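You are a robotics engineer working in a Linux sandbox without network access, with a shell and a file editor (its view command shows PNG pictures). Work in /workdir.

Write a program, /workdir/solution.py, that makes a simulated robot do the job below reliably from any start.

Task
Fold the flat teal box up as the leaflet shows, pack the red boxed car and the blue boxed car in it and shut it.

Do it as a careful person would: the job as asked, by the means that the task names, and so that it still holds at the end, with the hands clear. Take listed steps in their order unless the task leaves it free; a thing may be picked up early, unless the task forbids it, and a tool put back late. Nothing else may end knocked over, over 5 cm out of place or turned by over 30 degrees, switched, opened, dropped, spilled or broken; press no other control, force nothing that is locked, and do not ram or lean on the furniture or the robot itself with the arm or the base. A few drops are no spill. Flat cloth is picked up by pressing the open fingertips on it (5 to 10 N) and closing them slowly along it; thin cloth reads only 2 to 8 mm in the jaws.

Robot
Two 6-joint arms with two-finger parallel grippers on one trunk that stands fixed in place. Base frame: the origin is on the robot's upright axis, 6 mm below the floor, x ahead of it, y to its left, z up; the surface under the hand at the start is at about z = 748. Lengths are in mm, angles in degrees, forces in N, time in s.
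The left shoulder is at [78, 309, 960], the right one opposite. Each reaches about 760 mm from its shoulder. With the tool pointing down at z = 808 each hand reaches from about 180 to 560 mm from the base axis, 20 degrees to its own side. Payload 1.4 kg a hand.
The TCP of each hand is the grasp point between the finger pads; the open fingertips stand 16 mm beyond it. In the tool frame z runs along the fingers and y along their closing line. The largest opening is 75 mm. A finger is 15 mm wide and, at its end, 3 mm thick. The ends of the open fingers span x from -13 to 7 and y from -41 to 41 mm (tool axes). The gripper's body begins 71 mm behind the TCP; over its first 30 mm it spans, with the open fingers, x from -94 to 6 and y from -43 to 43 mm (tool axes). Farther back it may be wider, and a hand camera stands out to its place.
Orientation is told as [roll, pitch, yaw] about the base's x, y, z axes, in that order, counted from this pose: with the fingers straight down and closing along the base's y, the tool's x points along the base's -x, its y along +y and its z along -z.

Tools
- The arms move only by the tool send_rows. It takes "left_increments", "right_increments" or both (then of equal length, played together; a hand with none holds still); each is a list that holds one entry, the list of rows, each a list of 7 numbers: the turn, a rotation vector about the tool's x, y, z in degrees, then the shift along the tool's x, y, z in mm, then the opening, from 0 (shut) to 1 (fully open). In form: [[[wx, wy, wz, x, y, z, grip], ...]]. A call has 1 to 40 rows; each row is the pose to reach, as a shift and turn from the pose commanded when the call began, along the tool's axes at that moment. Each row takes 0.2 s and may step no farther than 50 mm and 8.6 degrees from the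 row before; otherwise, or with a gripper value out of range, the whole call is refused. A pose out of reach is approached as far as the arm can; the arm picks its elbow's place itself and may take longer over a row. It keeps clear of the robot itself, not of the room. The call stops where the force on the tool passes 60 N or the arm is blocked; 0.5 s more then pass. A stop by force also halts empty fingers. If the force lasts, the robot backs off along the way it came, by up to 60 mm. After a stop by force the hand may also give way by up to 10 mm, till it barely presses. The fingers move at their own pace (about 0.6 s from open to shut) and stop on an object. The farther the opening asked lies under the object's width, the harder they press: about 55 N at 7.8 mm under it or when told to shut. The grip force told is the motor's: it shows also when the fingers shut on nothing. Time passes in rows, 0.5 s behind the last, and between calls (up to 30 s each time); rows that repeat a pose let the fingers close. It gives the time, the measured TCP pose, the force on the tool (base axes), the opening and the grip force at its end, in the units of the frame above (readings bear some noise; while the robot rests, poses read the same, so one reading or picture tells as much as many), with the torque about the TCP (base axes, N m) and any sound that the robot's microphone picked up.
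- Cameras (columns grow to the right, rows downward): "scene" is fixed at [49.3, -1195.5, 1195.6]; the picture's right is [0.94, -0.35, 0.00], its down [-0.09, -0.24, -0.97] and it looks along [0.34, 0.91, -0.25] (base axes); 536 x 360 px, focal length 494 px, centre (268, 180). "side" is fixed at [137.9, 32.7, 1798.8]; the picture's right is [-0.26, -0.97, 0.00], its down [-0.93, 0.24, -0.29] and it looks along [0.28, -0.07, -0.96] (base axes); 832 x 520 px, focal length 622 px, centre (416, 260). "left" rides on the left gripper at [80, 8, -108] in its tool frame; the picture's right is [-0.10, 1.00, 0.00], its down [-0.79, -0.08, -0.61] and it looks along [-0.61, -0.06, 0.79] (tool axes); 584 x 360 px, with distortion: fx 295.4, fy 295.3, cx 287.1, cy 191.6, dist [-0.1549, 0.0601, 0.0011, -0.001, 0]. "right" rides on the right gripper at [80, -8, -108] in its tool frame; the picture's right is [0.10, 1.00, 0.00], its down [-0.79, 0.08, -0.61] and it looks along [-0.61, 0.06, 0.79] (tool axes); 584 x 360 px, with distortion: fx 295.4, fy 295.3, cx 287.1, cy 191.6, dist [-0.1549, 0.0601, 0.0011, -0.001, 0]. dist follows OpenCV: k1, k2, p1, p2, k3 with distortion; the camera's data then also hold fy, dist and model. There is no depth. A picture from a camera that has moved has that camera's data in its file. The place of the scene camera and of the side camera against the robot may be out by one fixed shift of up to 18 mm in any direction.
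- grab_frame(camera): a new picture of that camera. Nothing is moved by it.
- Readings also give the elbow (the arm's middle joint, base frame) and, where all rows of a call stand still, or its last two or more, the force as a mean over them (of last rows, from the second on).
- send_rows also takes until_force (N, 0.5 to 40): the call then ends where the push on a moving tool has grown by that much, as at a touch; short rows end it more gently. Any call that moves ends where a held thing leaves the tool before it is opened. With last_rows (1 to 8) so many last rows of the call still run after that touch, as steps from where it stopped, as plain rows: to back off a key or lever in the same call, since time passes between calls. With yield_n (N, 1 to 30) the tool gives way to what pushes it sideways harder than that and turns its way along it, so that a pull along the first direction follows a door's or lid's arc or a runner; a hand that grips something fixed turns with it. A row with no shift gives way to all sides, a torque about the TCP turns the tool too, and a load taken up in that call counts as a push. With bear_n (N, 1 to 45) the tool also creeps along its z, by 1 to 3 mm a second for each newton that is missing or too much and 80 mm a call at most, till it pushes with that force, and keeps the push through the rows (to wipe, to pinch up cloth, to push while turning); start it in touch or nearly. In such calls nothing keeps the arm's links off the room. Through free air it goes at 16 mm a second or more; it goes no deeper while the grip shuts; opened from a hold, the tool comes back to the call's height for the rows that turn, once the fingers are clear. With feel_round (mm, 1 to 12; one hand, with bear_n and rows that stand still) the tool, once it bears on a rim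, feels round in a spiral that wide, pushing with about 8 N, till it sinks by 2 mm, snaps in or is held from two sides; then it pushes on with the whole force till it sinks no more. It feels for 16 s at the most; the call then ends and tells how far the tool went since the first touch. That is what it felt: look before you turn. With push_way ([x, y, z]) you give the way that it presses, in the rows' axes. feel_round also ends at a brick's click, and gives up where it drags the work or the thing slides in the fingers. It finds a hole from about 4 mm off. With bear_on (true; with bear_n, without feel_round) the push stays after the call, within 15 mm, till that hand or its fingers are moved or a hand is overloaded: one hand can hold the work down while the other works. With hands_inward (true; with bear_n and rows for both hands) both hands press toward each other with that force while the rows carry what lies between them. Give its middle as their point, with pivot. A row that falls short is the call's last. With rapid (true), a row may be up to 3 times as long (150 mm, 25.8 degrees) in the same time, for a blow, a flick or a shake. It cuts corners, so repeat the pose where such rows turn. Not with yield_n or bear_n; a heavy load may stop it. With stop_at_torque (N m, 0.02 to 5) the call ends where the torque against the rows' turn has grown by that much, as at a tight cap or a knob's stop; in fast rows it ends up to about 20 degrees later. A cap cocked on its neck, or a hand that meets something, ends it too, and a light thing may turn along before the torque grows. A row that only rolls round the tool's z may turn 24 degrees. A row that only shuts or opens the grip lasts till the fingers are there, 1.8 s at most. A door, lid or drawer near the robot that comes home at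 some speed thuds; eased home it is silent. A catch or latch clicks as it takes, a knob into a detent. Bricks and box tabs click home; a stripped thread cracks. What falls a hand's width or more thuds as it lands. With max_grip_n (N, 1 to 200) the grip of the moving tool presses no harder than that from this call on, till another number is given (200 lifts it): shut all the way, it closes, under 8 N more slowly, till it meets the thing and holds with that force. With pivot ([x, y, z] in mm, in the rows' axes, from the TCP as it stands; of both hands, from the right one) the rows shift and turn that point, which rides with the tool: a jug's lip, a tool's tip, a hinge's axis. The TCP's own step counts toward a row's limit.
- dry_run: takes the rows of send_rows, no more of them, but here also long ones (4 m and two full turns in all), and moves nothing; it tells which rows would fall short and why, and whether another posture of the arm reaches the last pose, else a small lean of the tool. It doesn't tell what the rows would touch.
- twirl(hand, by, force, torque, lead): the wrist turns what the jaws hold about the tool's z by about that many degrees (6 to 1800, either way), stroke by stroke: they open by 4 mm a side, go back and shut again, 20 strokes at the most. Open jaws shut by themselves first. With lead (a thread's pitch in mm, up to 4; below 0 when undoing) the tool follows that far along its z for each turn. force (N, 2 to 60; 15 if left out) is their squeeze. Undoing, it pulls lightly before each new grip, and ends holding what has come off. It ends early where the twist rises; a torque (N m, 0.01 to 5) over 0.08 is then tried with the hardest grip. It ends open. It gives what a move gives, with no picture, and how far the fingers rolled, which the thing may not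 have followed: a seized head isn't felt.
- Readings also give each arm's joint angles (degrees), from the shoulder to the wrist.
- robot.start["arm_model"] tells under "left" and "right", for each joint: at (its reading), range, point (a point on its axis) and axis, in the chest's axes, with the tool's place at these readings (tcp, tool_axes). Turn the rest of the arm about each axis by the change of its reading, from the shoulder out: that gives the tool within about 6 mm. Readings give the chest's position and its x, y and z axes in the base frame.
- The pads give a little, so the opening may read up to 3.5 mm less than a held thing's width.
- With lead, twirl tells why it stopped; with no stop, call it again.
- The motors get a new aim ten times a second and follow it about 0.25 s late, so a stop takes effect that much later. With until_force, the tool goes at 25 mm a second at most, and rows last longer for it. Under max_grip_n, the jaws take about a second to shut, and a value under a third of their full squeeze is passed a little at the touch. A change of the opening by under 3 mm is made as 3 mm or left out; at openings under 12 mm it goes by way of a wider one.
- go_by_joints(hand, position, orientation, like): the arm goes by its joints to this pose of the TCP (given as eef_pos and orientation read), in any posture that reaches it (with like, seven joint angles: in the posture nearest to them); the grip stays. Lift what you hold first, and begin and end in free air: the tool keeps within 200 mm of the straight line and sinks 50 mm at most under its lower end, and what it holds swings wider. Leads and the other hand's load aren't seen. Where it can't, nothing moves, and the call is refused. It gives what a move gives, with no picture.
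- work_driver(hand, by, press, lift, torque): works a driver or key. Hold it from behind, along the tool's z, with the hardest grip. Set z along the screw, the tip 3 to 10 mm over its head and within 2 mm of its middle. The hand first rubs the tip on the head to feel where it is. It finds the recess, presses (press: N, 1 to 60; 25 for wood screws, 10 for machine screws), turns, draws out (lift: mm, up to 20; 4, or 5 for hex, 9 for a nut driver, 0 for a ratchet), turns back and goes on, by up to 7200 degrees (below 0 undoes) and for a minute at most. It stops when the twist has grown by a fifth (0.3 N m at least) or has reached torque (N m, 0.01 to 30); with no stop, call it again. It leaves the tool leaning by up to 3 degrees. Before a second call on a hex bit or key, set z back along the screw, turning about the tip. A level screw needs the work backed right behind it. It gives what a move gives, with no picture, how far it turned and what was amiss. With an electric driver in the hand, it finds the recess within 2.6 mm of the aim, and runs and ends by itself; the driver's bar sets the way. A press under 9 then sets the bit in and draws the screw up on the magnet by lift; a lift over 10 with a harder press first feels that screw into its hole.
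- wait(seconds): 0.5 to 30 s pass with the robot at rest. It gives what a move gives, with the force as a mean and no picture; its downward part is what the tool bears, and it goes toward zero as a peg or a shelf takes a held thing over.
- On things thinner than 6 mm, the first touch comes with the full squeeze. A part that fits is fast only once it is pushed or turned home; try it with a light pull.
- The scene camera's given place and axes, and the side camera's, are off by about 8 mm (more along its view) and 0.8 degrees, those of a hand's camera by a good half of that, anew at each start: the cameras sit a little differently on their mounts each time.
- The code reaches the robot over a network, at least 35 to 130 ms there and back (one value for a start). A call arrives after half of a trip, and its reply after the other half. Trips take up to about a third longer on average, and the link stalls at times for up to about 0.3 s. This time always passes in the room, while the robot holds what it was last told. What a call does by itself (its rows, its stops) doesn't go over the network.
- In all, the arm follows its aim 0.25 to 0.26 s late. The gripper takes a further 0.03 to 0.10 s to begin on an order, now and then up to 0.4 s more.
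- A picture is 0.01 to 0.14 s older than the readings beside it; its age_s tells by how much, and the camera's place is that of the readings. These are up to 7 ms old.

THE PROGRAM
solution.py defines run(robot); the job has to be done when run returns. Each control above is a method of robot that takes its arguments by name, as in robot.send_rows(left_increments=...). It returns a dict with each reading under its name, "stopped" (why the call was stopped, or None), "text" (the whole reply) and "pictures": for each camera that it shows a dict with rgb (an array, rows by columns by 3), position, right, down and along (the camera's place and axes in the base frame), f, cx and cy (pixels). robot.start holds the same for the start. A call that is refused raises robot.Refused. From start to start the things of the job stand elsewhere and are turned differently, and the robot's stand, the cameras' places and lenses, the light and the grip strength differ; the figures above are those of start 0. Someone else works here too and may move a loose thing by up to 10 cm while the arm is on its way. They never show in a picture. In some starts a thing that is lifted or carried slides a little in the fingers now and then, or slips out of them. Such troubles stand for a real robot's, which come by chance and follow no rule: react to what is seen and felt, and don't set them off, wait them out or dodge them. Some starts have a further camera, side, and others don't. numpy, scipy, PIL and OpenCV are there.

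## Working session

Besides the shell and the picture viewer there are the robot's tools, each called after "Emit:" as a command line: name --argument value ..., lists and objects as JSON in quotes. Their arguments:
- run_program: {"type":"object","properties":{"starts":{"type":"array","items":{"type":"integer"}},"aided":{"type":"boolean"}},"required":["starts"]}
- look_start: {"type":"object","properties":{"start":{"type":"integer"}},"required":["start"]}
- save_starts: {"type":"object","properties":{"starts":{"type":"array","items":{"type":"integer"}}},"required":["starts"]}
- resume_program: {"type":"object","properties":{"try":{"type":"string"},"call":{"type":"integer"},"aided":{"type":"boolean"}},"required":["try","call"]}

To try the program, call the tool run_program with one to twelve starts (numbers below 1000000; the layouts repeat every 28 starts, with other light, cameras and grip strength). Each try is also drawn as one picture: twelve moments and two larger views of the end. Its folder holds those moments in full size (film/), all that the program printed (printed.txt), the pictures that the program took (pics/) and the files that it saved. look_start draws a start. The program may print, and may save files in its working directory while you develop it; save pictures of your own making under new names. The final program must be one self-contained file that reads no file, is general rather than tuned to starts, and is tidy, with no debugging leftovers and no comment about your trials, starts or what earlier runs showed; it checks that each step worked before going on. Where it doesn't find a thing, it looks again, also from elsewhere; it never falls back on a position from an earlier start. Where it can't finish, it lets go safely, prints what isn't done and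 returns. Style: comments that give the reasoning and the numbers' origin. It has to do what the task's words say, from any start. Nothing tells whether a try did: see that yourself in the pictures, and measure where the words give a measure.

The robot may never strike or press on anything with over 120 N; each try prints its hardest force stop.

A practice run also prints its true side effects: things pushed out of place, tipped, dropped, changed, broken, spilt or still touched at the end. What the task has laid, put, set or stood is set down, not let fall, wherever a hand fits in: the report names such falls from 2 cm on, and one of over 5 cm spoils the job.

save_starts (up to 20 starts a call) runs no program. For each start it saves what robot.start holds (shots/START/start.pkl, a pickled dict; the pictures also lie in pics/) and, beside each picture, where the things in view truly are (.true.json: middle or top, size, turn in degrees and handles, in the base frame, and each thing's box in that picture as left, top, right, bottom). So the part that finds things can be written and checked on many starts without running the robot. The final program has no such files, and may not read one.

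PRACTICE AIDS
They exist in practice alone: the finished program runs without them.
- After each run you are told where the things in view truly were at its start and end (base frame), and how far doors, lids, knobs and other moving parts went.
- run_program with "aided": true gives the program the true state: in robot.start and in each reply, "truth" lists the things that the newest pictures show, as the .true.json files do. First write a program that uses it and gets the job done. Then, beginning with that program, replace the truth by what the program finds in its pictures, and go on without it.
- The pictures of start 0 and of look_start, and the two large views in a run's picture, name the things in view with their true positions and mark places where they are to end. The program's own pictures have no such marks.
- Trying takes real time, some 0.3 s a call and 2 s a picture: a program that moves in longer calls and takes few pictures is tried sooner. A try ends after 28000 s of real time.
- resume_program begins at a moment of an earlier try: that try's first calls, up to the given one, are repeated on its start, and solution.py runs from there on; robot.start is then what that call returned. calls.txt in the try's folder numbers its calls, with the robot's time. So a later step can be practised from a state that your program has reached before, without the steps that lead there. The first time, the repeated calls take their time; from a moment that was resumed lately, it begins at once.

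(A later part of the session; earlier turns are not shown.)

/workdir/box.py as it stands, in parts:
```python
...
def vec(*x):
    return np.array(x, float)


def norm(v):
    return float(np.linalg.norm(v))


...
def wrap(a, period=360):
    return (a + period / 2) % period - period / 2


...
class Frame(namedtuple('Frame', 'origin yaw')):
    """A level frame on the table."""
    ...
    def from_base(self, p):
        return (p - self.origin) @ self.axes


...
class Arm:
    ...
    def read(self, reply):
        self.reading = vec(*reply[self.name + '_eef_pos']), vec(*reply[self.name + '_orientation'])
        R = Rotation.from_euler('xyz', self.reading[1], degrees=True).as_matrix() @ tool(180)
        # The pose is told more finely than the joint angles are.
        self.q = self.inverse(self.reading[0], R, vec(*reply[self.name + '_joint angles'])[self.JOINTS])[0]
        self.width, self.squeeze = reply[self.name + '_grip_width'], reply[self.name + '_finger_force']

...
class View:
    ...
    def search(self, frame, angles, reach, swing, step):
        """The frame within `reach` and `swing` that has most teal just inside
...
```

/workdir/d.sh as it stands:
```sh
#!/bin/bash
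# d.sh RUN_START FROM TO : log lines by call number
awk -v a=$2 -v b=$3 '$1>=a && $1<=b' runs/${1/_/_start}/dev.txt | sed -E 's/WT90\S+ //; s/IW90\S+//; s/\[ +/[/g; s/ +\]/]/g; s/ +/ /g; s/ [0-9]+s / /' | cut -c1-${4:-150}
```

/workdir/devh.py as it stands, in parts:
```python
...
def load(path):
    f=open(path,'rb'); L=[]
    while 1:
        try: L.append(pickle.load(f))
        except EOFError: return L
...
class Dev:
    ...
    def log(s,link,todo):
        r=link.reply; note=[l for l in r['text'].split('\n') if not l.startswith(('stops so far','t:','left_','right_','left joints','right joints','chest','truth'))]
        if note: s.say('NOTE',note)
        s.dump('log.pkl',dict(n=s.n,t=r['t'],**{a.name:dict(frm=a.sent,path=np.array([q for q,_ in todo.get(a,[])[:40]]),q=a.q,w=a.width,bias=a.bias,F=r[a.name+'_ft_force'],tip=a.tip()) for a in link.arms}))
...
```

```bash
cd /workdir && cat src/f_cars.py src/g_bench.py
```

```text
# ---------------------------------------------------------- seeing the cars

Car = namedtuple('Car', 'place yaw length score')
CAR_LENGTH, CAR_HEIGHT = 86, 28             # middle of the sizes; the width is 0.42 of the length
CAR_SCORE = 0.45                            # a carton scores 0.5 to 1, other things of its colour less
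# Points along the four sides of a carton, in lengths, with their outward normals.
CAR_RIM = np.array([(a, s * 0.21, 0, s) for s in (-1, 1) for a in np.linspace(-0.43, 0.43, 6)]
                   + [(s * 0.5, a, s, 0) for s in (-1, 1) for a in np.linspace(-0.16, 0.16, 6)])
# How white the print on a carton's top is: a car on a white panel, and a band with its name.
CAR_PRINT = vec(*map(int, '366533322223334553'
                          '398544444444445883'
                          '398222000002333883'
                          '399986312478888983'
                          '388888888888888883'
                          '211244444444441112'
                          '222244444444441122'))
CAR_TOP = np.array([(x / 18, y * 0.06) for y in range(-3, 4) for x in np.arange(-8.5, 9)])


def car_images(view, colour):
    """A tint that is high on the carton, also under glare, and low on the wood
    and its shadows; and the whiteness."""
    r, g, b = rgb = np.moveaxis(cv2.GaussianBlur(view.rgb, (0, 0), 0.7), 2, 0)
    if colour == 'red':
        tint = (r - g - 1.2 * np.maximum(g - b, 0)) / (r + g + 150)
    else:
        tint = (b - np.maximum(g, r - 40)) / (b + g + 40)
    return tint, cv2.GaussianBlur(rgb.min(0), (0, 0), 1)


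def outline_marks(view, tint, places, axes, length, margin):
    """How clearly the tint ends at each side of a carton, and how much of that side is in view."""
    rim, out = places[:, None] + length * CAR_RIM[:, :2] @ axes.T, CAR_RIM[:, 2:] @ axes.T
    # The outline runs along the foot of the sides in view and the top of the others.
    outline = rim + Z * CAR_HEIGHT * (np.sum((view.eye - rim) * out, axis=2, keepdims=True) < 0)
    pixels = view.pixels(np.array([outline + k * margin * out for k in (-1.2, -0.7, -0.2, 1.3)]))
    *inside, outside = sample(tint, pixels)             # one of the inner probes meets the top's thin border
    free = view.lookup(view.free, pixels[0])
    return np.array([np.tanh((np.max(inside, axis=0) - outside) / 0.1) * free, free]).reshape(2, -1, 4, 6).mean(3)


def print_marks(view, tint, white, places, axes, length):
    """How like the print a carton's top is, either way round, and how much of it is in view."""
    pixels = view.pixels(places[:, None] + Z * CAR_HEIGHT + length * CAR_TOP @ axes.T)
    free = view.lookup(view.free, pixels)
    weights = free / (free.sum(1, keepdims=True) + 1e-6)

    def covariance(a, b):
        return np.sum(weights * a * b, -1) - np.sum(weights * a, -1) * np.sum(weights * b, -1)

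    prints, white = np.array([[CAR_PRINT], [CAR_PRINT[::-1]]]), sample(white, pixels).astype(float)
    likeness = covariance(prints, white) / np.sqrt((covariance(prints, prints) + .1) * (covariance(white, white) + 20))
    coloured = np.clip(-covariance(prints, view.lookup(tint, pixels)) / 0.03, 0, 1)
    seen = np.tile(free.mean(1) ** 2, (2, 1))
    return np.array([(likeness * coloured * seen).T, seen.T])


def car_scores(images, places, yaw, length, margin):
    """How well a carton shows at each of the places, from 0 to 1.  The print
    counts most, since the outline is lost against a mat of the same colour."""
    axes = turn(Z * yaw)[:, :2]
    total, seen = sum(np.dstack([outline_marks(view, tint, places, axes, length, margin),
                                 print_marks(view, tint, white, places, axes, length)])
                      for view, (tint, white) in images.items()
                      if view.lookup(view.free, view.pixels(places + Z * CAR_HEIGHT / 2)).any())
    marks = total / np.maximum(seen, 1)
    return np.sort(marks[:, :4], axis=1) @ vec(.12, .12, .08, .08) + 0.6 * marks[:, 4:].max(1)


def grid(centre, half, step):
    steps = np.arange(-half, half + 0.1, step)
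    return centre + np.array([(x, y, 0) for x in steps for y in steps])


def find_car(views, colour, near, reach):
    """The likeliest carton of that colour within `reach` of `near`, at its height."""
    images, places = {view: car_images(view, colour) for view in views}, grid(near, reach, 5)
    places = places[np.any([view.lookup(cv2.dilate(tint, np.ones((35, 35))) * view.free > 0.07,
                                        view.pixels(places + Z * CAR_HEIGHT / 2))
                            for view, (tint, _) in images.items()], axis=0)]
    best = Car(near, 0, CAR_LENGTH, 0)
    if len(places) == 0:
        return best
    yaws = np.arange(0, 180, 10)
    scores = np.array([car_scores(images, places, yaw, CAR_LENGTH, 3.5) for yaw in yaws])
    for _ in range(2):
        k, at = np.unravel_index(scores.argmax(), scores.shape)
        fine = grid(places[at], 6, 1.5)
        for yaw, length in product(yaws[k] + np.arange(-7.5, 8, 2.5), CAR_LENGTH + vec(-7, -3.5, 0, 3.5, 7)):
            found = car_scores(images, fine, yaw, length, 1.5)
            if found.max() > best.score:
                best = Car(fine[found.argmax()], yaw, length, found.max())
        scores[:, np.linalg.norm(places - places[at], axis=1) < 12] = -1
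    return best


def table_edge(views, blank, y):
    """x of the table's near edge at this y: the line in front of the blank
    across which the pictures darken from the wood to the floor."""
    x, slope, along = np.meshgrid(np.arange(150, 271, 2), np.linspace(-0.2, 0.2, 41), np.arange(-90, 480, 15))
    points, scores = np.stack([x + slope * along, y + along, 0 * x + blank.origin[2]], axis=-1), 0
    for view in views:
        near, far, light = view.pixels(points - U * 4), view.pixels(points + U * 4), np.log(view.rgb[..., 0] + 15)
        scores += np.sum(np.clip(view.lookup(light, far) - view.lookup(light, near), -0.25, 0.25)
                         * view.lookup(view.free, near), axis=-1)
    corners = blank.to_base(np.vstack([panel.corners for panel in PANELS.values()]))
    overhang = np.max(x[..., :1] + slope[..., :1] * (corners[:, 1] - y) - corners[:, 0], axis=-1)
    return x[..., 0].flat[np.argmax(scores * (overhang < 20))]

# ------------------------------------------------- keeping track of the work

# Views of the left hand, mirrored for the right: x and y looked at, the
# camera's heading, lean and its heading, distance.  The first is for parking.
SURVEY = ((430, 225, 160, 15, 160, 380), (430, 50, 135, 15, 135, 390),
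          (430, 30, 85, 12, 110, 360), (420, 0, 185, 18, 125, 340))
CAR_VIEWS = ((470, 200, 175, 12, 170, 310), (320, 190, 100, 5, 60, 330), (260, 310, 50, 15, 270, 340),
             (340, 290, 150, -8, 150, 340), (540, 210, 200, 5, 150, 340))
# Where the cars wait (x, y, the camera's heading), clear of the box at every stage.
WAITING = {'red': (492, 215, 180), 'blue': (248, -242, 270)}


class Bench:
    """What is known of the box and the cars, and the looks that keep it true."""

    def __init__(self, robot):
        self.link = Link(robot)
        self.arms = self.left, self.right = self.link.arms
        self.frame = Frame(vec(390, 0, 740), 0.0)       # the first search starts here
        self.angles = dict.fromkeys(NAMES, 0.0)
        self.loose = {}                                 # creases that can spring back, with their range
        self.unsure = {}                                # those of them that were worked since last seen
        self.place = None                               # where the box should be: x, y, yaw
        self.holder = self.carrier = None               # the arm that holds a wall, or a car
        self.cars = {}
        self.edge = 0                                   # x of the table's edge where the blue car is to wait

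    def other(self, arm):
        return self.right if arm is self.left else self.left

    def on_table(self, x, y, yaw=0):
        return Frame(vec(x, y, self.frame.origin[2]), yaw)

    def viewpoint(self, arm, x, y, camera, lean, toward, distance):
        R = tool(arm.sign * camera, lean, arm.sign * toward)
        # This line of sight runs through the part of the picture that the hand leaves free.
        eye = self.on_table(x, arm.sign * y).origin - R @ vec(-.38, 0, .925) * distance
        return Pose(eye - R @ vec(80, 0, -108), R, OPEN, np.zeros(6))

    def view_from(self, arm, viewpoint):
        arm.travel(self.viewpoint(arm, *viewpoint))
        arm.trim()
        return View(arm, self.link.picture(arm))

    def park(self, *arms):
        self.link.travel({arm: self.viewpoint(arm, *SURVEY[0]) for arm in arms}, rest=0, grip=200)

    def survey(self):
        """Find the flat blank, the cars and the table's edge, and calibrate the arms on the blank."""
        self.park(*self.arms)
        views, sights = [], []
        for arm in self.arms:
            views += [self.view_from(arm, viewpoint) for viewpoint in SURVEY]
            self.park(arm)
            self.other(arm).neighbour = arm.balls(arm.q)
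        for view in views:
            frames = [view.search(self.on_table(390, 0, yaw), {}, 200, 30, 12) for yaw in range(-120, 181, 60)]
            fit = view.fit(max(frames, key=lambda f: f[0])[1], {}, UNCALIBRATED,
                           reaches=(24, 16, 12, 8, 5, 2.5, 2.5))
            DEV.look(self, view, fit, 'survey')  #dev
            if fit.share > 0.8 and fit.found > 100:
                sights.append((view, fit))
        expect(all(sum(view.arm is arm for view, _ in sights) >= 3 for arm in self.arms), 'the blank is not in sight')
        self.frame = calibrate(self.arms, sights)
        for view in views:
            view.locate()
        self.edge = table_edge(views, self.frame, WAITING['blue'][1])
        DEV.say('edge', self.edge)  #dev
        self.cars = {colour: find_car(views, colour, self.on_table(400, 180 * arm.sign).origin, 280)
                     for colour, arm in zip(('red', 'blue'), self.arms)}
        DEV.anchor(self)  #dev

    # The box

    def fit_box(self, view, frame):
        angles = dict(self.angles)
        play = {name: 3 if abs(angle) > 5 or name in self.unsure else 0.7 for name, angle in angles.items()}
        fit = view.fit(frame, angles, play=play, skip=self.unsure)
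        for name in filter(self.unsure.get, NAMES):
            angles[name] = fit.angles[name] = view.scan(fit, name, *self.unsure[name])
        if self.unsure:
            fit = view.fit(self.on_table(*fit.frame.origin[:2], fit.frame.yaw), angles, play=play,
                           reaches=(5, 3.5, 2.5, 2.5))
        return fit

    def look(self, arm):
        """Bring the box's place and its creases up to date from this hand's camera."""
        def merit(fit):
            return fit.found * fit.share

        view = View(arm, self.link.picture(arm))
        fit = max((self.fit_box(view, frame) for frame in
                   (self.frame, view.search(self.frame, self.angles, 32, 8, 4)[1])), key=merit)
        if fit.share < 0.7:
            wide = view.search(self.frame, self.angles, 126, 42, 7)[1]
            fit = max(fit, self.fit_box(view, view.search(wide, self.angles, 20, 8, 4)[1]), key=merit)
        DEV.look(self, view, fit, 'look')  #dev
        expect(fit.share > 0.55 and fit.found > 30, 'the box does not look as it should')
        arm.frame, self.frame = fit.frame, self.on_table(*fit.frame.origin[:2], fit.frame.yaw)
        for name, doubt in zip(NAMES, np.sqrt(np.diag(fit.covariance))[6:]):
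            if doubt < 2.6 and name in self.loose:
                self.angles[name] = fit.angles[name]
                self.unsure.pop(name, None)
            elif name in self.unsure and abs(fit.angles[name]) < 15 and fit.seen[name] > 8:
                self.angles[name] = 0               # from above, a flat panel looks like a slightly raised one
        return view

    def find_box(self):
        """Look from farther off, with all loose creases in doubt."""
        for viewpoint, arm in product(SURVEY[:0:-1], self.arms):
            self.unsure = dict(self.loose)
            arm.travel(self.viewpoint(arm, *viewpoint))
            try:
                return self.look(arm)
            except Trouble:
                continue
            finally:
                self.park(arm)
        raise Trouble('the box is not in sight')

    def worked(self, name, peak):
        """Card that was bent to `peak` springs back to a good half of it."""
        self.angles[name] = max(self.angles[name], 0.58 * (peak - 14))
        high = np.clip(peak, self.loose.get(name, (0, 0))[1], 108)
        self.loose[name] = self.unsure[name] = (-40 if 'ear' in name else 0, high)

    def is_at(self, place, slack=1):
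        return (norm(self.frame.origin[:2] - place[:2]) < 16 * slack
                and abs(wrap(self.frame.yaw - place[2])) < 5 * slack)

    def hover(self, arm, point, R, gap=OPEN):
        """Go to a point above the work, look, and set the jaws."""
        arm.frame = self.frame
        self.link.travel({arm: arm.at(point, R, OPEN)}, rest=2, grip=200)
        arm.trim()
        view = self.look(arm)
        expect(not self.place or self.is_at(self.place, 2.5), 'the box has left its place')
        arm.go(arm.at(point, R, OPEN), arm.at(point, R, gap))
        return view

    # The cars

    def arm_for(self, colour):
        return self.left if colour == 'red' else self.right

    def seek_car(self, colour):
        """Unless a car's place is known, look from more and more places, on its own side first."""
        for arm in sorted(self.arms, key=lambda arm: arm is not self.arm_for(colour)):
            if self.cars[colour].score > CAR_SCORE:
                return
            views = []
            for viewpoint in CAR_VIEWS + SURVEY[1:3]:
                views.append(self.view_from(arm, viewpoint))
                self.cars[colour] = find_car(views, colour, self.on_table(400, 190 * arm.sign).origin, 300)
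                DEV.car(self, views, colour)  #dev
                if self.cars[colour].score > CAR_SCORE + 0.08:
                    break
            self.park(arm)
        expect(self.cars[colour].score > CAR_SCORE, f'the {colour} car is not in sight')
```

```bash
cd /workdir && ./d.sh 113_347 375 392 260; ls runs/113_start347/pics | grep -E "^(38|39|40|41)" ; python - <<'E'
import cv2,glob
fs=sorted(glob.glob('runs/113_start347/pics/38*_right.png')+glob.glob('runs/113_start347/pics/41*_right.png'))
print(fs)
import numpy as np
ims=[cv2.resize(cv2.imread(f),None,fx=1.5,fy=1.5) for f in fs]
cv2.imwrite('v/a.png',np.vstack(ims))
E
```

```text
378 look l 0.98/125 [0.7 -0.8 0.2 -0.1] BW?38/37~2.8
378 car red [359.8 40.2 749.3] 112 score 0.89 err [-0.6 -0.5 -1.6]
379 SAVED 9
382 car blue [285.5 -258.6 746.3] 90 score 0.89 err [-1.2 0.8 0.9]
390_left.json
390_left.png
397_left.json
397_left.png
[]Traceback (most recent call last):
  File "<stdin>", line 6, in <module>
    return _nx.concatenate(arrs, 0, dtype=dtype, casting=casting)
           ~~~~~~~~~~~~~~~^^^^^^^^^^^^^^^^^^^^^^^^^^^^^^^^^^^^^^^
ValueError: need at least one array to concatenate
```

View /workdir/v/a.png

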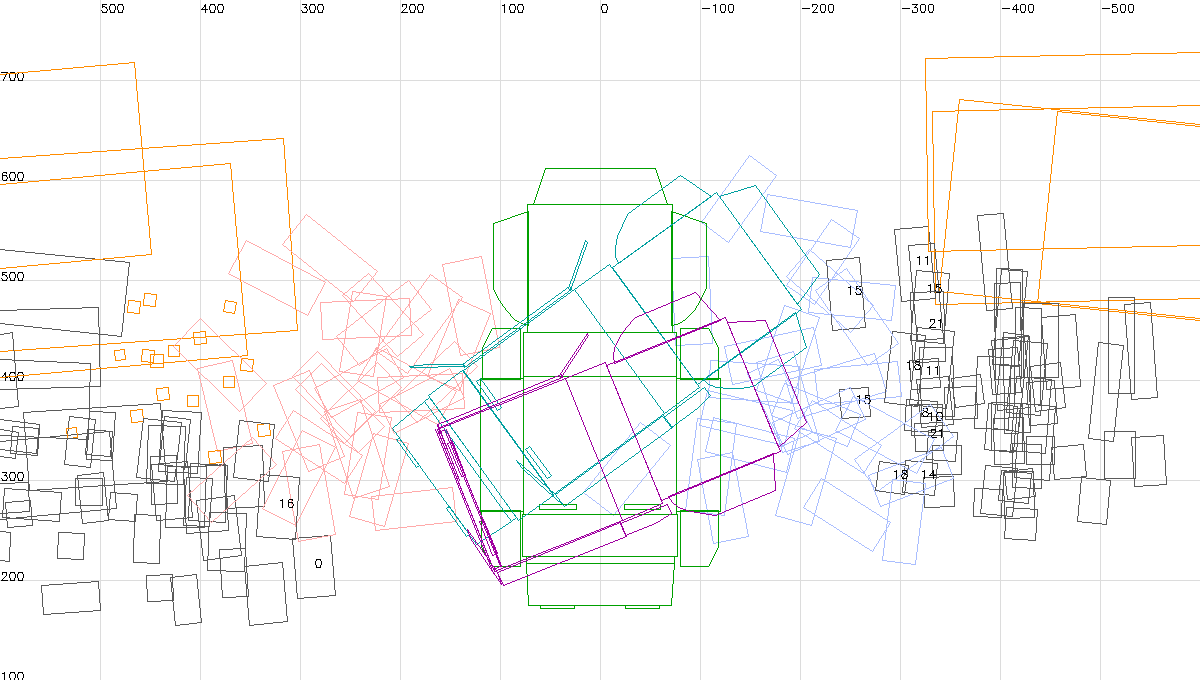

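```bash
cd /workdir && ls runs/113_start347/pics | grep png | tr '\n' ' '; cat rc.py; sed -n 380,418p runs/113_start347/calls.txt | cut -c1-150
```

```text
000_left.png 000_right.png 000_scene.png 000_side.png 003_left.png 005_left.png 008_left.png 011_left.png 014_right.png 017_right.png 019_right.png 022_right.png 026_right.png 068_left.png 078_left.png 088_left.png 099_left.png 105_right.png 115_right.png 119_left.png 156_left.png 165_left.png 176_left.png 180_left.png 183_right.png 194_left.png 197_right.png 200_left.png 212_right.png 215_right.png 218_right.png 227_left.png 234_left.png 237_left.png 280_left.png 287_right.png 294_right.png 297_right.png 304_right.png 309_right.png 318_right.png 328_right.png 333_right.png 342_right.png 351_right.png 355_right.png 364_right.png 373_right.png 378_right.png 390_left.png 397_left.png 423_left.png 427_right.png 462_right.png 474_left.png 478_right.png 481_right.png 483_right.png 485_right.png 487_right.png 489_right.png 492_right.png 495_left.png 497_left.png 499_left.png 501_left.png 503_left.png 505_left.png 507_left.png 521_left.png 525_right.png 527_right.png 529_right.png 531_right.png 533_right.png 536_right.png 538_right.png 541_left.png 543_left.png 545_left.png 547_left.png 549_left.png 552_left.png 554_left.png 567_left.png 571_left.png 580_left.png 584_right.png 586_right.png 589_right.png 591_right.png 593_right.png 595_right.png 597_right.png 600_left.png 603_left.png 605_left.png 607_left.png 609_left.png 611_left.png 613_left.png 626_left.png 630_right.png 632_right.png 634_right.png 637_right.png 639_right.png 641_right.png 643_right.png 646_left.png 648_left.png 650_left.png 652_left.png 655_left.png 657_left.png 659_left.png """replay car looks: rc.py run:n ... -> v/rc.png"""
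from rl import *
def carview(run,n):
    L=[l for l in load(f'/workdir/runs/{run}/looks.pkl') if l['n']==int(n)][-1]; job,arm=rebuild(run,L); return L,job,View(arm,L['c'])
def drawcar(v,c,k,text):
    im=draw(v,None,k,text)
    for z in (0,CAR_HEIGHT):
        P=c.place+Z*z+np.array([(a*.5,b*.21,0) for a,b in((1,1),(1,-1),(-1,-1),(-1,1))])*c.length@turn(Z*c.yaw).T
        cv2.polylines(im,[((v.pixels(P)+.5)*k).astype(np.int32)],True,(0,255,0) if z else (0,0,0),1)
    return im
if __name__=='__main__':
    ims=[]
    for a in sys.argv[1:]:
        run,n=a.split(':'); L,job,v=carview(run.replace('_','_start'),n); c=Car(*L['car']) if 'car' in L else Car(NOTHING,0,0,0); ims.append(drawcar(v,c,1.1,f'{a} {c.score:.2f}'))
    ims+=[ims[0]*0]*(len(ims)%2)
    cv2.imwrite('/workdir/v/rc.png',np.vstack([np.hstack(ims[i:i+2]) for i in range(0,len(ims),2)]))
380 744.0 s send_rows
381 747.0 s send_rows
382 747.1 s grab_frame
383 749.4 s send_rows
384 750.4 s send_rows
385 751.6 s send_rows
386 752.6 s send_rows
387 753.7 s send_rows
388 754.7 s send_rows
389 755.7 s send_rows
390 756.7 s send_rows
391 757.5 s send_rows
392 758.5 s send_rows
393 759.5 s send_rows
394 760.5 s send_rows
395 761.6 s send_rows
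396 762.6 s send_rows
397 763.6 s send_rows
398 764.4 s send_rows
399 765.2 s send_rows
400 766.2 s send_rows
401 767.2 s send_rows
402 768.2 s send_rows
403 769.2 s send_rows
404 770.3 s send_rows
405 771.1 s send_rows
406 771.9 s send_rows
407 772.7 s send_rows
408 773.7 s send_rows
409 777.8 s send_rows
410 782.0 s send_rows
411 783.6 s send_rows
412 785.0 s send_rows
413 786.2 s send_rows
414 787.9 s send_rows
415 789.3 s send_rows
416 789.4 s grab_frame
417 790.8 s send_rows
418 791.6 s send_rows
```

```bash
cd /workdir && python rc.py 113_347:382 113_347:416; python - <<'E'
import sys
sys.path.insert(0,'/workdir')
from devh import load
import numpy as np
L=load('runs/113_start347/log.pkl')
print(type(L), L[405].keys() if isinstance(L,list) else '')
for e in L:
    if 405<=e['n']<=416:
        print({k:(np.round(v,1) if isinstance(v,np.ndarray) else v) for k,v in e.items() if k not in('truth',)})
E
cat devh.py | head -150
```

```text
<class 'list'> dict_keys(['n', 't', 'left', 'right'])
{'n': 405, 't': 771.1, 'left': {'frm': array([  7.7,  -8.2, 115.6,  57.3,  86.4, -14.2]), 'path': array([], dtype=float64), 'q': array([  7.8,  -8.1, 115.2,  57.4,  86.6, -14.2]), 'w': 75.0, 'bias': array([ 0.1,  0. ,  0.1, -0.1,  0.1, -0. ]), 'F': [1.4, -0.6, 1.4], 'tip': array([-218.6,   82.2,  203.6])}, 'right': {'frm': array([ 19.1,  15.9, 142.3,  21.7,  88.9, -69. ]), 'path': array([[ 19.1,  15.9, 142.3,  21.7,  88.9, -69. ]]), 'q': array([ 18.9,  15.6, 142.3,  22.1,  88.9, -69. ]), 'w': 41.1, 'bias': array([-0.1,  0.4, -0.2,  0. , -0.1, -0.1]), 'F': [-1.1, 0.5, 1.5], 'tip': array([ 280.2, -165.6,    8.6])}}
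{'n': 406, 't': 771.9, 'left': {'frm': array([  7.7,  -8.2, 115.6,  57.3,  86.4, -14.2]), 'path': array([], dtype=float64), 'q': array([  7.8,  -8.1, 115.2,  57.4,  86.6, -14.2]), 'w': 75.0, 'bias': array([ 0.1,  0. ,  0.1, -0.1,  0.1, -0. ]), 'F': [2.3, -1.2, 1.3], 'tip': array([-218.6,   82.2,  203.6])}, 'right': {'frm': array([ 19.1,  15.9, 142.3,  21.7,  88.9, -69. ]), 'path': array([[ 19.1,  15.9, 142.3,  21.7,  88.9, -69. ]]), 'q': array([ 19. ,  15.7, 142.2,  22.2,  88.9, -68.8]), 'w': 44.2, 'bias': array([-0.1,  0.4, -0.2,  0. , -0.1, -0.1]), 'F': [-0.9, -1.4, 0.6], 'tip': array([ 279.8, -165.7,    8.5])}}
{'n': 407, 't': 772.7, 'left': {'frm': array([  7.7,  -8.2, 115.6,  57.3,  86.4, -14.2]), 'path': array([], dtype=float64), 'q': array([  7.8,  -8.1, 115.2,  57.4,  86.6, -14.2]), 'w': 75.0, 'bias': array([ 0.1,  0. ,  0.1, -0.1,  0.1, -0. ]), 'F': [1.3, -0.1, 0.3], 'tip': array([-218.6,   82.2,  203.6])}, 'right': {'frm': array([ 19.1,  15.9, 142.3,  21.7,  88.9, -69. ]), 'path': array([[ 19.1,  15.9, 142.3,  21.7,  88.9, -69. ]]), 'q': array([ 19. ,  15.7, 142.3,  22.1,  88.9, -68.9]), 'w': 38.1, 'bias': array([-0.1,  0.4, -0.2,  0. , -0.1, -0.1]), 'F': [-0.5, 0.1, 1.2], 'tip': array([ 280.1, -165.6,    8.6])}}
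{'n': 408, 't': 773.7, 'left': {'frm': array([  7.7,  -8.2, 115.6,  57.3,  86.4, -14.2]), 'path': array([], dtype=float64), 'q': array([  7.8,  -8.1, 115.2,  57.4,  86.6, -14.2]), 'w': 75.0, 'bias': array([ 0.1,  0. ,  0.1, -0.1,  0.1, -0. ]), 'F': [1.7, 0.3, 0.7], 'tip': array([-218.6,   82.2,  203.6])}, 'right': {'frm': array([ 19.1,  15.9, 142.3,  21.7,  88.9, -69. ]), 'path': array([[ 19.1,  14.7, 142. ,  23.2,  88.9, -69. ],
       [ 19.1,  13.6, 141.6,  24.8,  88.9, -69. ]]), 'q': array([ 19. ,  13.6, 141.9,  24.6,  88.9, -69. ]), 'w': 38.1, 'bias': array([-0.1,  0.4, -0.2,  0. , -0.1, -0.1]), 'F': [0.5, 0.0, -2.6], 'tip': array([ 279.8, -167. ,   17.3])}}
{'n': 409, 't': 777.8, 'left': {'frm': array([  7.7,  -8.2, 115.6,  57.3,  86.4, -14.2]), 'path': array([], dtype=float64), 'q': array([  7.8,  -8.1, 115.2,  57.4,  86.6, -14.2]), 'w': 75.0, 'bias': array([ 0.1,  0. ,  0.1, -0.1,  0.1, -0. ]), 'F': [1.8, -0.5, 0.5], 'tip': array([-218.6,   82.2,  203.6])}, 'right': {'frm': array([ 19.1,  13.6, 141.6,  24.8,  88.9, -69. ]), 'path': array([[ 22. ,  13.9, 141.1,  24.9,  88.9, -65.5],
       [ 24.9,  14.4, 140.4,  25.1,  88.9, -62.2],
       [ 27.7,  14.9, 139.6,  25.4,  88.9, -58.9],
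       [ 30.4,  15.6, 138.7,  25.6,  88.9, -55.6],
       [ 33. ,  16.3, 137.6,  26. ,  88.9, -52.5],
       [ 35.6,  17.2, 136.4,  26.4,  88.9, -49.5],
       [ 38. ,  18.1, 135. ,  26.8,  88.9, -46.5],
       [ 40.3,  19. , 133.6,  27.3,  88.9, -43.7],
       [ 42.5,  20.1, 132. ,  27.9,  88.9, -41. ],
       [ 44.7,  21.2, 130.2,  28.5,  88.9, -38.4],
       [ 46.7,  22.3, 128.4,  29.1,  88.9, -35.8],
       [ 48.6,  23.5, 126.5,  29.9,  88.9, -33.4],
       [ 48.6,  21.4, 125.7,  32.9,  88.9, -33.4],
       [ 48.6,  19.4, 124.7,  35.9,  88.9, -33.4],
       [ 48.6,  17.5, 123.5,  39. ,  88.9, -33.4],
       [ 48.6,  15.7, 122.2,  42.1,  88.9, -33.4],
       [ 48.6,  15.7, 122.2,  42.1,  88.9, -33.4]]), 'q': array([ 48.7,  15.9, 122.8,  41.5,  88.8, -33.4]), 'w': 38.1, 'bias': array([-0.1,  0.4, -0.2,  0. , -0.1, -0.1]), 'F': [1.7, -0.9, -1.6], 'tip': array([ 131.4, -138.2,   68.2])}}
{'n': 410, 't': 782.0, 'left': {'frm': array([  7.7,  -8.2, 115.6,  57.3,  86.4, -14.2]), 'path': array([], dtype=float64), 'q': array([  7.8,  -8.1, 115.2,  57.4,  86.6, -14.2]), 'w': 75.0, 'bias': array([ 0.1,  0. ,  0.1, -0.1,  0.1, -0. ]), 'F': [1.8, -0.5, 0.4], 'tip': array([-218.6,   82.2,  203.6])}, 'right': {'frm': array([ 48.6,  15.7, 122.2,  42.1,  88.9, -33.4]), 'path': array([[ 48.6,  15.2, 121.8,  43. ,  88.9, -33.4],
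       [ 49.3,  17.2, 119. ,  43.8,  88.9, -32.7],
       [ 50. ,  19.3, 116. ,  44.7,  88.9, -32. ],
       [ 50.6,  21.3, 113. ,  45.6,  88.9, -31.4],
       [ 51.2,  23.4, 109.9,  46.7,  88.9, -30.8],
       [ 51.7,  25.5, 106.7,  47.8,  88.9, -30.3],
       [ 52.2,  27.6, 103.4,  49. ,  88.9, -29.8],
       [ 53.1,  29.5, 100.6,  49.9,  88.9, -33.9],
       [ 54. ,  31.3,  97.7,  50.9,  88.9, -38. ],
       [ 54.7,  33.2,  94.8,  52. ,  88.9, -42.2],
       [ 55.4,  35. ,  91.9,  53. ,  88.9, -46.5],
       [ 56.1,  36.8,  88.9,  54.2,  88.9, -50.9],
       [ 56.6,  38.7,  85.9,  55.4,  88.9, -55.3],
       [ 56.6,  39.7,  87.1,  53.1,  88.9, -55.3],
       [ 56.6,  40.8,  88.2,  50.9,  88.9, -55.3],
       [ 56.6,  42. ,  89.1,  48.7,  88.9, -55.3],
       [ 56.6,  43.3,  89.9,  46.6,  88.9, -55.3],
       [ 56.6,  43.3,  89.9,  46.6,  88.9, -55.3]]), 'q': array([ 56.7,  43. ,  89.2,  47.5,  89. , -55.1]), 'w': 38.1, 'bias': array([-0.1,  0.4, -0.2,  0. , -0.1, -0.1]), 'F': [0.1, -0.5, 4.7], 'tip': array([ 32.5, -33.4,  29.3])}}
{'n': 411, 't': 783.6, 'left': {'frm': array([  7.7,  -8.2, 115.6,  57.3,  86.4, -14.2]), 'path': array([], dtype=float64), 'q': array([  7.8,  -8.1, 115.2,  57.4,  86.6, -14.2]), 'w': 75.0, 'bias': array([ 0.1,  0. ,  0.1, -0.1,  0.1, -0. ]), 'F': [1.3, -0.3, 0.7], 'tip': array([-218.6,   82.2,  203.6])}, 'right': {'frm': array([ 56.6,  43.3,  89.9,  46.6,  88.9, -55.3]), 'path': array([[ 56.6,  44. ,  90.3,  45.5,  88.9, -55.3],
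       [ 56.6,  44.7,  90.6,  44.4,  88.9, -55.3],
       [ 56.6,  45.5,  90.9,  43.4,  88.9, -55.3],
       [ 56.6,  45.5,  90.9,  43.4,  88.9, -55.3],
       [ 56.6,  45.5,  90.9,  43.4,  88.9, -55.3]]), 'q': array([ 56.7,  43.1,  89.8,  46.5,  89. , -55. ]), 'w': 38.1, 'bias': array([-0.1,  0.4, -0.2,  0. , -0.1, -0.1]), 'F': [-0.8, -0.1, 8.7], 'tip': array([ 32.7, -32.7,  26.4])}}
{'n': 412, 't': 785.0, 'left': {'frm': array([  7.7,  -8.2, 115.6,  57.3,  86.4, -14.2]), 'path': array([], dtype=float64), 'q': array([  7.8,  -8.1, 115.2,  57.4,  86.6, -14.2]), 'w': 75.0, 'bias': array([ 0.1,  0. ,  0.1, -0.1,  0.1, -0. ]), 'F': [2.4, -0.6, 0.7], 'tip': array([-218.6,   82.2,  203.6])}, 'right': {'frm': array([ 56.6,  45.5,  90.9,  43.4,  88.9, -55.3]), 'path': array([[ 56.6,  46.1,  91.1,  42.6,  88.9, -55.3],
       [ 56.6,  46.7,  91.3,  41.8,  88.9, -55.3],
       [ 56.6,  46.7,  91.3,  41.8,  88.9, -55.3],
       [ 56.6,  46.7,  91.3,  41.8,  88.9, -55.3]]), 'q': array([ 56.6,  44.3,  90.2,  44.7,  89. , -55.1]), 'w': 38.1, 'bias': array([-0.1,  0.4, -0.2,  0. , -0.1, -0.1]), 'F': [-1.3, -0.9, 8.3], 'tip': array([ 32.2, -31.4,  16.1])}}
{'n': 413, 't': 786.2, 'left': {'frm': array([  7.7,  -8.2, 115.6,  57.3,  86.4, -14.2]), 'path': array([], dtype=float64), 'q': array([  7.8,  -8.1, 115.2,  57.4,  86.6, -14.2]), 'w': 75.0, 'bias': array([ 0.1,  0. ,  0.1, -0.1,  0.1, -0. ]), 'F': [1.6, -0.9, 0.4], 'tip': array([-218.6,   82.2,  203.6])}, 'right': {'frm': array([ 56.6,  46.7,  91.3,  41.8,  88.9, -55.3]), 'path': array([[ 56.6,  45.1,  90.8,  43.9,  88.9, -55.3],
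       [ 56.6,  45.1,  90.8,  43.9,  88.9, -55.3]]), 'q': array([ 56.7,  44.3,  90.5,  44.6,  89. , -55. ]), 'w': 49.9, 'bias': array([-0.1,  0.4, -0.2,  0. , -0.1, -0.1]), 'F': [-0.8, -1.0, 2.5], 'tip': array([ 33. , -32.6,  15.6])}}
{'n': 414, 't': 787.9, 'left': {'frm': array([  7.7,  -8.2, 115.6,  57.3,  86.4, -14.2]), 'path': array([], dtype=float64), 'q': array([  7.8,  -8.1, 115.2,  57.4,  86.6, -14.2]), 'w': 75.0, 'bias': array([ 0.1,  0. ,  0.1, -0.1,  0.1, -0. ]), 'F': [2.0, -0.5, 0.0], 'tip': array([-218.6,   82.2,  203.6])}, 'right': {'frm': array([ 56.6,  45.1,  90.8,  43.9,  88.9, -55.3]), 'path': array([[ 56.6,  43.6,  90.1,  46.2,  88.9, -55.3],
       [ 56.6,  42.1,  89.2,  48.5,  88.9, -55.3],
       [ 56.6,  40.8,  88.2,  50.9,  88.9, -55.3],
       [ 56.6,  39.5,  87. ,  53.4,  88.9, -55.3],
       [ 56.6,  38.4,  85.6,  55.9,  88.9, -55.3]]), 'q': array([ 56.6,  38.6,  86. ,  55.5,  89. , -55.1]), 'w': 49.9, 'bias': array([-0.1,  0.4, -0.2,  0. , -0.1, -0.1]), 'F': [0.0, -0.5, -2.5], 'tip': array([ 35.2, -34.9,  73.4])}}
{'n': 415, 't': 789.3, 'left': {'frm': array([  7.7,  -8.2, 115.6,  57.3,  86.4, -14.2]), 'path': array([], dtype=float64), 'q': array([  7.8,  -8.1, 115.2,  57.4,  86.6, -14.2]), 'w': 75.0, 'bias': array([ 0.1,  0. ,  0.1, -0.1,  0.1, -0. ]), 'F': [1.3, -1.2, 1.2], 'tip': array([-218.6,   82.2,  203.6])}, 'right': {'frm': array([ 56.6,  38.4,  85.6,  55.9,  88.9, -55.3]), 'path': array([[ 56.6,  38.4,  85.6,  55.9,  88.9, -55.3],
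       [ 56.6,  38.4,  85.6,  55.9,  88.9, -55.3],
       [ 56.6,  38.4,  85.6,  55.9,  88.9, -55.3]]), 'q': array([ 56.5,  38.7,  85.5,  56. ,  89. , -55.4]), 'w': 75.0, 'bias': array([-0.1,  0.4, -0.2,  0. , -0.1, -0.1]), 'F': [0.4, -0.1, -1.0], 'tip': array([ 34.9, -34.2,  74.7])}}
"""development hooks: logging, truth, checkpoints"""
import pickle, numpy as np
from lib0 import SHORT
np.set_printoptions(precision=1,suppress=True,linewidth=170)
LONG={v:k for k,v in {'LS':'left wall','RS':'right wall','LFE':'left front ear','RFE':'right front ear','LBE':'left back ear','RBE':'right back ear','FW':'front wall','WT':'wall top','IW':'inner wall','BW':'back wall','LID':'lid','LW':'left wing','RW':'right wing','FL':'flap'}.items()}
def load(path):
    f=open(path,'rb'); L=[]
    while 1:
        try: L.append(pickle.load(f))
        except EOFError: return L
class Counted:
    def __init__(s,r): s._r=r; s.start=r.start; s.Refused=r.Refused; DEV.take(r.start)
    def __getattr__(s,k):
        f=getattr(s._r,k)
        def g(**a):
            DEV.n+=1; r=f(**a); DEV.take(r); return r
        return g
class Dev:
    n=0; t=0; tips=[]; ang={}; seen={}; box=None; cars=[]; truth=[]; verbose=True; dry=False
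    def take(s,r):
        s.t=r.get('t',s.t); s.truth=r.get('truth',[]); cars=[]
        for t in s.truth:
            n=t['name']
            if n=='flat teal box': s.box=[*t['centre'],(t['yaw']+270)%360-180,t['tilt']]
            elif n[14:] in SHORT: s.ang[SHORT[n[14:]]]=t['now']
            elif n=='boxed car': cars.append(t)
        s.cars=cars
    def dump(s,name,x):
        if not s.dry:
            with open(name,'ab') as f: pickle.dump(x,f)
    def say(s,*a):
        if not s.dry:
            with open('dev.txt','a') as f: print(f'{s.n} {s.t:.0f}s',*a,file=f)
    def log(s,link,todo):
        r=link.reply; note=[l for l in r['text'].split('\n') if not l.startswith(('stops so far','t:','left_','right_','left joints','right joints','chest','truth'))]
        if note: s.say('NOTE',note)
        s.dump('log.pkl',dict(n=s.n,t=r['t'],**{a.name:dict(frm=a.sent,path=np.array([q for q,_ in todo.get(a,[])[:40]]),q=a.q,w=a.width,bias=a.bias,F=r[a.name+'_ft_force'],tip=a.tip()) for a in link.arms}))
    def note(s,tag,arm=None,side=None):
        ch=' '.join(f'{k}{v:.0f}' for k,v in sorted(s.ang.items()) if abs(v-s.seen.get(k,0))>1.5 and not s.seen.update({k:v}))
        b=s.box and ' '.join(f'{x:.0f}' for x in s.box)
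        s.say(tag,*([arm.tip(side),arm.width,f'g{arm.squeeze:.0f}'] if arm else []),'' if b==s.seen.get('box') else f'<{b}>',ch); s.seen['box']=b
    off=None
    def rel(s,frame):
        "frame error against the truth, in the box's axes, less the calibration's own shift"
        from box import Frame,vec,wrap
        if not s.box or s.off is None: return ''
        t=Frame(s.off.to_base(vec(*s.box[:3])),s.box[3]+s.off.yaw); return np.r_[t.from_base(frame.origin),wrap(frame.yaw-t.yaw)]
    def anchor(s,job):
        from box import Frame,vec,turn,Z
        if not s.box: return
        y=job.frame.yaw-s.box[3]; s.off=Frame(job.frame.origin-turn(Z*y)@vec(*s.box[:3]),y); s.say('anchor',job.frame.origin-s.box[:3],round(y,1))
        for c in job.cars: s.car(job,[],c)
    def keep(s,job,view,**k):
        a=view.arm; s.dump('looks.pkl',dict(n=s.n,h=a.name,c=view.lens,q=view.q,arms=[(b.q,b.width,b.errors) for b in job.arms],frame=tuple(job.frame),angles=dict(job.angles),unsure=dict(job.unsure),ang=dict(s.ang),box=s.box,cars=s.cars,**k))
    def look(s,job,view,fit,tag):
        s.keep(job,view,tag=tag,fit=(fit.angles,fit.axes,fit.origin))
        if tag=='survey': return
        d=np.sqrt(np.diag(fit.covariance))[6:]
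        s.say(tag,view.arm.name[0],f'{fit.share:.2f}/{fit.found}',s.rel(fit.frame),*[f"{LONG[k]}{'?' if k in job.unsure else ''}{a:.0f}/{s.ang.get(LONG[k],0):.0f}~{e:.1f}" for (k,a),e in zip(fit.angles.items(),d) if k in LONG and (k in job.unsure or s.ang and abs(a-s.ang.get(LONG[k],0))>4)])
    def tips_seen(s,job,arm,side,tag=''):
        "both fingertips in the box frame as the camera tells them, against the readings"
        from box import View,UNCALIBRATED,vec,turn
        if s.dry: return
        v=View(arm,job.link.picture(arm)); ang={k:s.ang.get(n,0) for k,n in LONG.items()}
        f=v.fit(arm.frame,ang,UNCALIBRATED,reaches=(16,12,8,5,2.5,2.5)); p,R=arm.pose()
        s.keep(job,v,tag='tips')
        s.note(f"{tag} {f.share:.2f}/{f.found} seen {(p+arm.fingertip(R,arm.width,arm.frame.axes@side)-f.origin)@f.axes} {(p+arm.fingertip(R,arm.width,-arm.frame.axes@side)-f.origin)@f.axes} read {arm.tip(-side)} F{job.link.reply[arm.name+'_ft_force']} g{job.link.reply[arm.name+'_finger_force']}",arm,side)
    def trouble(s,e):
        import traceback
        s.note('TROUBLE '+str(e)+' '+' '.join(f'{f.name}:{f.lineno}' for f in traceback.extract_tb(e.__traceback__)[1:] if f.name not in ('expect','go','move','play')))
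    def views(s,job):
        from box import vec,tool
        for arm,vp in ((job.left,(325,60,75,-10,75,260)),(job.left,(325,60,115,10,115,240)),(job.right,(325,-60,156,10,156,240))):
            try: arm.travel(job.viewpoint(arm,*vp)); s.peek(job,arm); job.park(arm)
            except Exception as e: s.say('view',e)
    def peek(s,job,arm):
        from box import View
        if not s.dry: s.keep(job,View(arm,job.link.picture(arm)),tag='peek')
    def car(s,job,views,colour):
        from box import wrap,vec
        c=job.cars[colour]; e=''
        if views: s.keep(job,views[-1],tag='car',colour=colour,car=tuple(c))
        if s.cars and s.off is not None:
            t=min(s.cars,key=lambda t:np.linalg.norm(t['centre']-c.place)); e=np.r_[(c.place-s.off.to_base(t['centre']))[:2],wrap(c.yaw-t['yaw']-s.off.yaw,180)]
        s.say('car',colour,c.place,f'{c.yaw:.0f} score {c.score:.2f} err',e)
    def save(s,job,name):
        if s.dry: return
        l=job.link; r,rep=l.robot,l.reply; l.robot=l.reply=None
        pickle.dump((job,s.n,s.ang,s.off),open(f'state_{name}.pkl','wb')); l.robot,l.reply=r,rep; s.say('SAVED',name)
    def restore(s,robot,path):
        job,s.n,ang,s.off=pickle.load(open(path,'rb')); s.ang.update(ang); job.link.robot=Counted(robot); job.link.reply=robot.start; job.link.__dict__.setdefault("clicks",0); return job
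DEV=Dev()
```

View /workdir/v/rc.png

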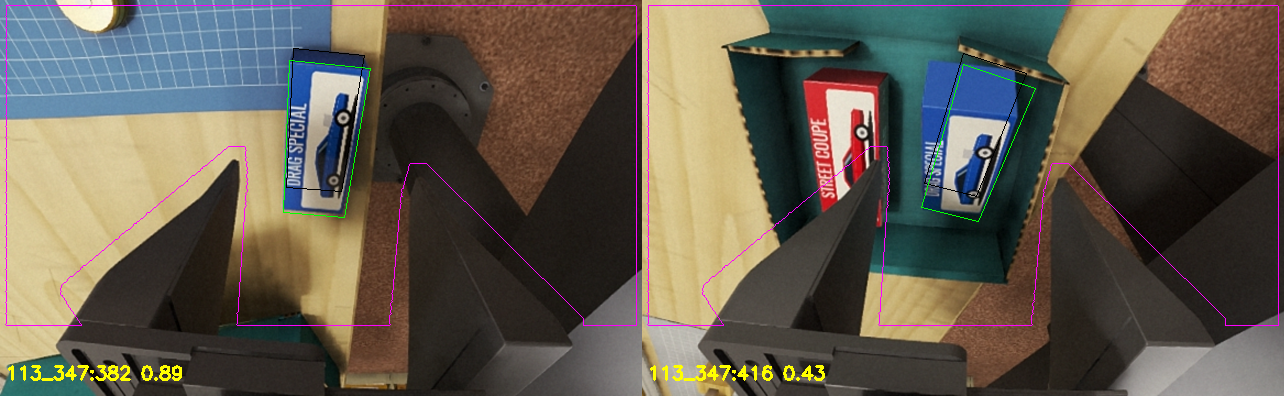

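```bash
cd /workdir && cat > st_pack.py <<'E'
import sys,glob,re
from devh import load
import numpy as np
from box import Frame,vec,wrap
for run in sorted(sum((glob.glob(f'runs/{r}_start*') for r in sys.argv[1:]),[])):
    txt=open(run+'/dev.txt').read()
    m=re.search(r'^(\d+) \S+ SAVED 8',txt,re.M)
    if not m: continue
    n8=int(m.group(1)); out=[]
    for L in load(run+'/looks.pkl'):
        if L['tag']=='car' and L['n']>n8 and L['box']:
            f=Frame(vec(*L['box'][:3]),L['box'][3]); c=L['car']
            t=min(L['cars'],key=lambda t:np.linalg.norm(t['centre']-c[0]))
            p=f.from_base(vec(*t['centre']))
            if abs(p[0])<60 and abs(p[1])<70 and len(out)<2: out.append(f"{L['colour']} {p} {wrap(t['yaw']-f.yaw,180):.0f} L{t['size'][0]:.0f} {L['ang']['LBE' if L['colour']=='red' else 'RBE']:.0f}")
    sets=[f"{l.split()[3][0]}{float(re.search(r'\[(.*?)\]',l).group(1).split()[2]):.0f}" for l in txt.split('\n') if ' set ' in l and int(l.split()[0])>n8]
    print(run[5:],*out,*sets)
E
python st_pack.py 111 112 113; grep -n "RBE" runs/113_start347/dev.txt | cut -c1-200 | tail -8
```

```text
111_start310 red [ 3.6 31.4 17. ] 0 L86 91 blue [  4.4 -30.7  17. ] 0 L86 91 r6 b3
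111_start313 red [ 5.4 30.6 15. ] 0 L93 91 blue [  3. -29.  15.] 0 L93 91 r5 b5
111_start315 red [ 4.5 31.  15. ] 0 L91 91 blue [  3.5 -30.3  15. ] 0 L91 91 r7 b4
111_start316 red [ 5.8 29.  17. ] 0 L80 90 blue [  6.2 -34.1  17. ] 0 L80 91 r9 b1
111_start317 red [ 4.7 30.4 16. ] 0 L81 91 blue [  4.2 -29.7  16. ] -1 L81 91 r3 b2
111_start318 red [ 3.7 29.2 17. ] 0 L89 91 blue [  7.1 -29.8  17. ] 0 L89 91 r7 b2
111_start319 red [ 4.9 30.7 16. ] 1 L91 91 blue [  5.8 -28.8  16. ] 0 L91 90 r6 b5
111_start322 red [ 3.6 31.4 16. ] 0 L90 91 blue [  3.5 -30.3  16. ] 1 L90 90 r8 b4
111_start323 red [ 4.5 29.7 15. ] -1 L87 91 blue [  3.6 -31.2  15. ] 0 L87 90 r6 b3
111_start327 red [ 6.7 29.8 17. ] 0 L93 91 blue [  4.4 -29.3  17. ] 0 L93 90 r7 b3
111_start333 red [ 6.6 30.9 15. ] -1 L87 91 blue [  2.9 -31.6  15. ] 0 L87 91 r7 b4
112_start314 red [ 1.8 32.3 16. ] 0 L79 89 blue [  4.9 -32.1  16. ] -1 L79 91 r7 b4
112_start319 red [ 4.5 29.7 16. ] 0 L91 91 blue [  6.1 -25.7  16. ] 0 L91 91 r5 b13 b21
112_start320 red [ 4.1 30.1 15. ] 0 L83 90 blue [  8.9 -30.6  19. ] 0 L83 90 r6 b5
112_start321 red [ 6.3 30.1 16. ] 0 L82 91 blue [  3.1 -31.2  16. ] -1 L82 90 r7 b6
112_start324 red [ 2.2 31.9 14. ] 0 L93 91 blue [ -1.2 -32.3  14. ] 1 L93 91 r10 b5
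112_start325 red [ 4.2 31.3 15. ] 0 L82 91 blue [  3.4 -29.5  15. ] 0 L82 90 r9 b3
112_start326 red [ 5.9 28.  16. ] 1 L86 90 blue [  5.4 -29.8  16. ] 1 L86 90 r5 b2
112_start328 red [ 3.1 31.5 17. ] 1 L89 90 blue [  6.8 -31.5  17. ] 0 L89 90 r6 b4
112_start329 red [ 6.3 28.9 15. ] 0 L82 90 blue [  5.8 -28.8  15. ] -1 L82 90 r8 b2
112_start330 red [ 5.7 31.3 15. ] 1 L81 90 blue [  1.6 -32.2  15. ] 0 L81 91 r10 b7
112_start331 red [ 6.2 28.8 15. ] 1 L93 90 blue [  3.2 -29.4  15. ] 0 L93 91 r4 b4
112_start332 red [ 2.3 30.9 15. ] 1 L92 90 blue [  4.  -31.7  15. ] -1 L92 91 r8 b4
113_start326 red [ 6.3 28.9 16. ] 1 L86 90 blue [  5.8 -28.8  16. ] 0 L86 90 r6 b2
113_start336 red [ 6.8 28.8 16. ] 0 L85 91 blue [  3.5 -28.1  16. ] 0 L85 90 r5 b4
113_start337 red [ 5.4 30.6 14. ] 0 L83 90 blue [  3.5 -28.1  14. ] 0 L83 91 r4 b3
113_start338 red [ 0.5 29.5 17. ] 0 L86 91 blue [  3.9 -29.4  17. ] 0 L86 90 r6 b4
113_start339 red [ 4.5 29.7 17. ] 0 L83 90 blue [  5.  -30.7  17. ] -1 L83 90 r5 b4
113_start340 red [ 5.9 29.2 16. ] 0 L91 91 blue [  6.1 -27.1  16. ] 0 L91 90 r5 b4
113_start341 red [ 4.5 31.  15. ] -1 L93 91 blue [  4.4 -30.7  15. ] -1 L93 91 r6 b5
113_start344 red [ 4.9 29.4 17. ] 1 L80 89 blue [ 19.4 -31.1  17. ] -1 L80 90 r10 b15 b21
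113_start345 red [ 2.5 30.3 16. ] 0 L81 91 blue [  3.4 -31.6  16. ] -1 L81 90 r4 b4
113_start347 red [ 5.4 29.3 16. ] 0 L91 91 blue [ 20.7 -34.2  35. ] 1 L91 82 r6 b19 b19
113_start351 red [ 5.  28.4 15. ] 0 L87 91 blue [  5.9 -31.1  15. ] 0 L87 91 r7 b2
113_start359 red [ 5.7 30.1 15. ] -1 L93 88 blue [  3.  -32.5  15. ] -1 L93 90 r3 b4
192:411 784s set blue [ 1.2  1.3 19.1] [ 32.7 -32.7  26.4] 38.1 g4  RBE82
194:416 789s look r 0.85/167 [-2.8 -1.   1.   0.5] BW?32/26~2.6 RBE90/82~1.0
198:428 804s look l 0.88/188 [ 0.4 -0.6  0.4  0.3] BW?26/26~1.1 FL?66/64~2.2 LBE?91/91~1.3 LW?93/94~1.5 RBE?80/82~1.9 RW?89/90~1.2
215:472 918s look l 0.87/188 [-0.3 -0.3  0.4  0.2] BW?26/26~1.1 FL?66/64~2.1 LBE?90/91~1.3 LW?93/94~1.6 RBE?79/82~1.9 RW?89/90~1.1
232:516 1035s look l 0.89/190 [ 0.1 -0.8  0.3  0.1] BW?26/26~1.1 FL?68/64~2.1 LBE?90/91~1.3 LW?93/94~1.5 RBE?79/82~1.9 RW?90/90~1.1
234:520 1042s look l 0.93/140 [-1.9 -1.8  0.3  0.3] RBE75/82~1.9
237:529 1054s look l 0.92/137 [-3.8 -0.5  1.   0.6] RBE73/82~1.8
254:573 1167s look l 0.92/243 [ 0.4 -0.5  0.2  0.4] BW?26/27~1.1 FL?66/64~1.9 LBE?92/91~1.1 LW?91/94~1.8 RBE?80/82~1.8 RW?89/90~0.8
```

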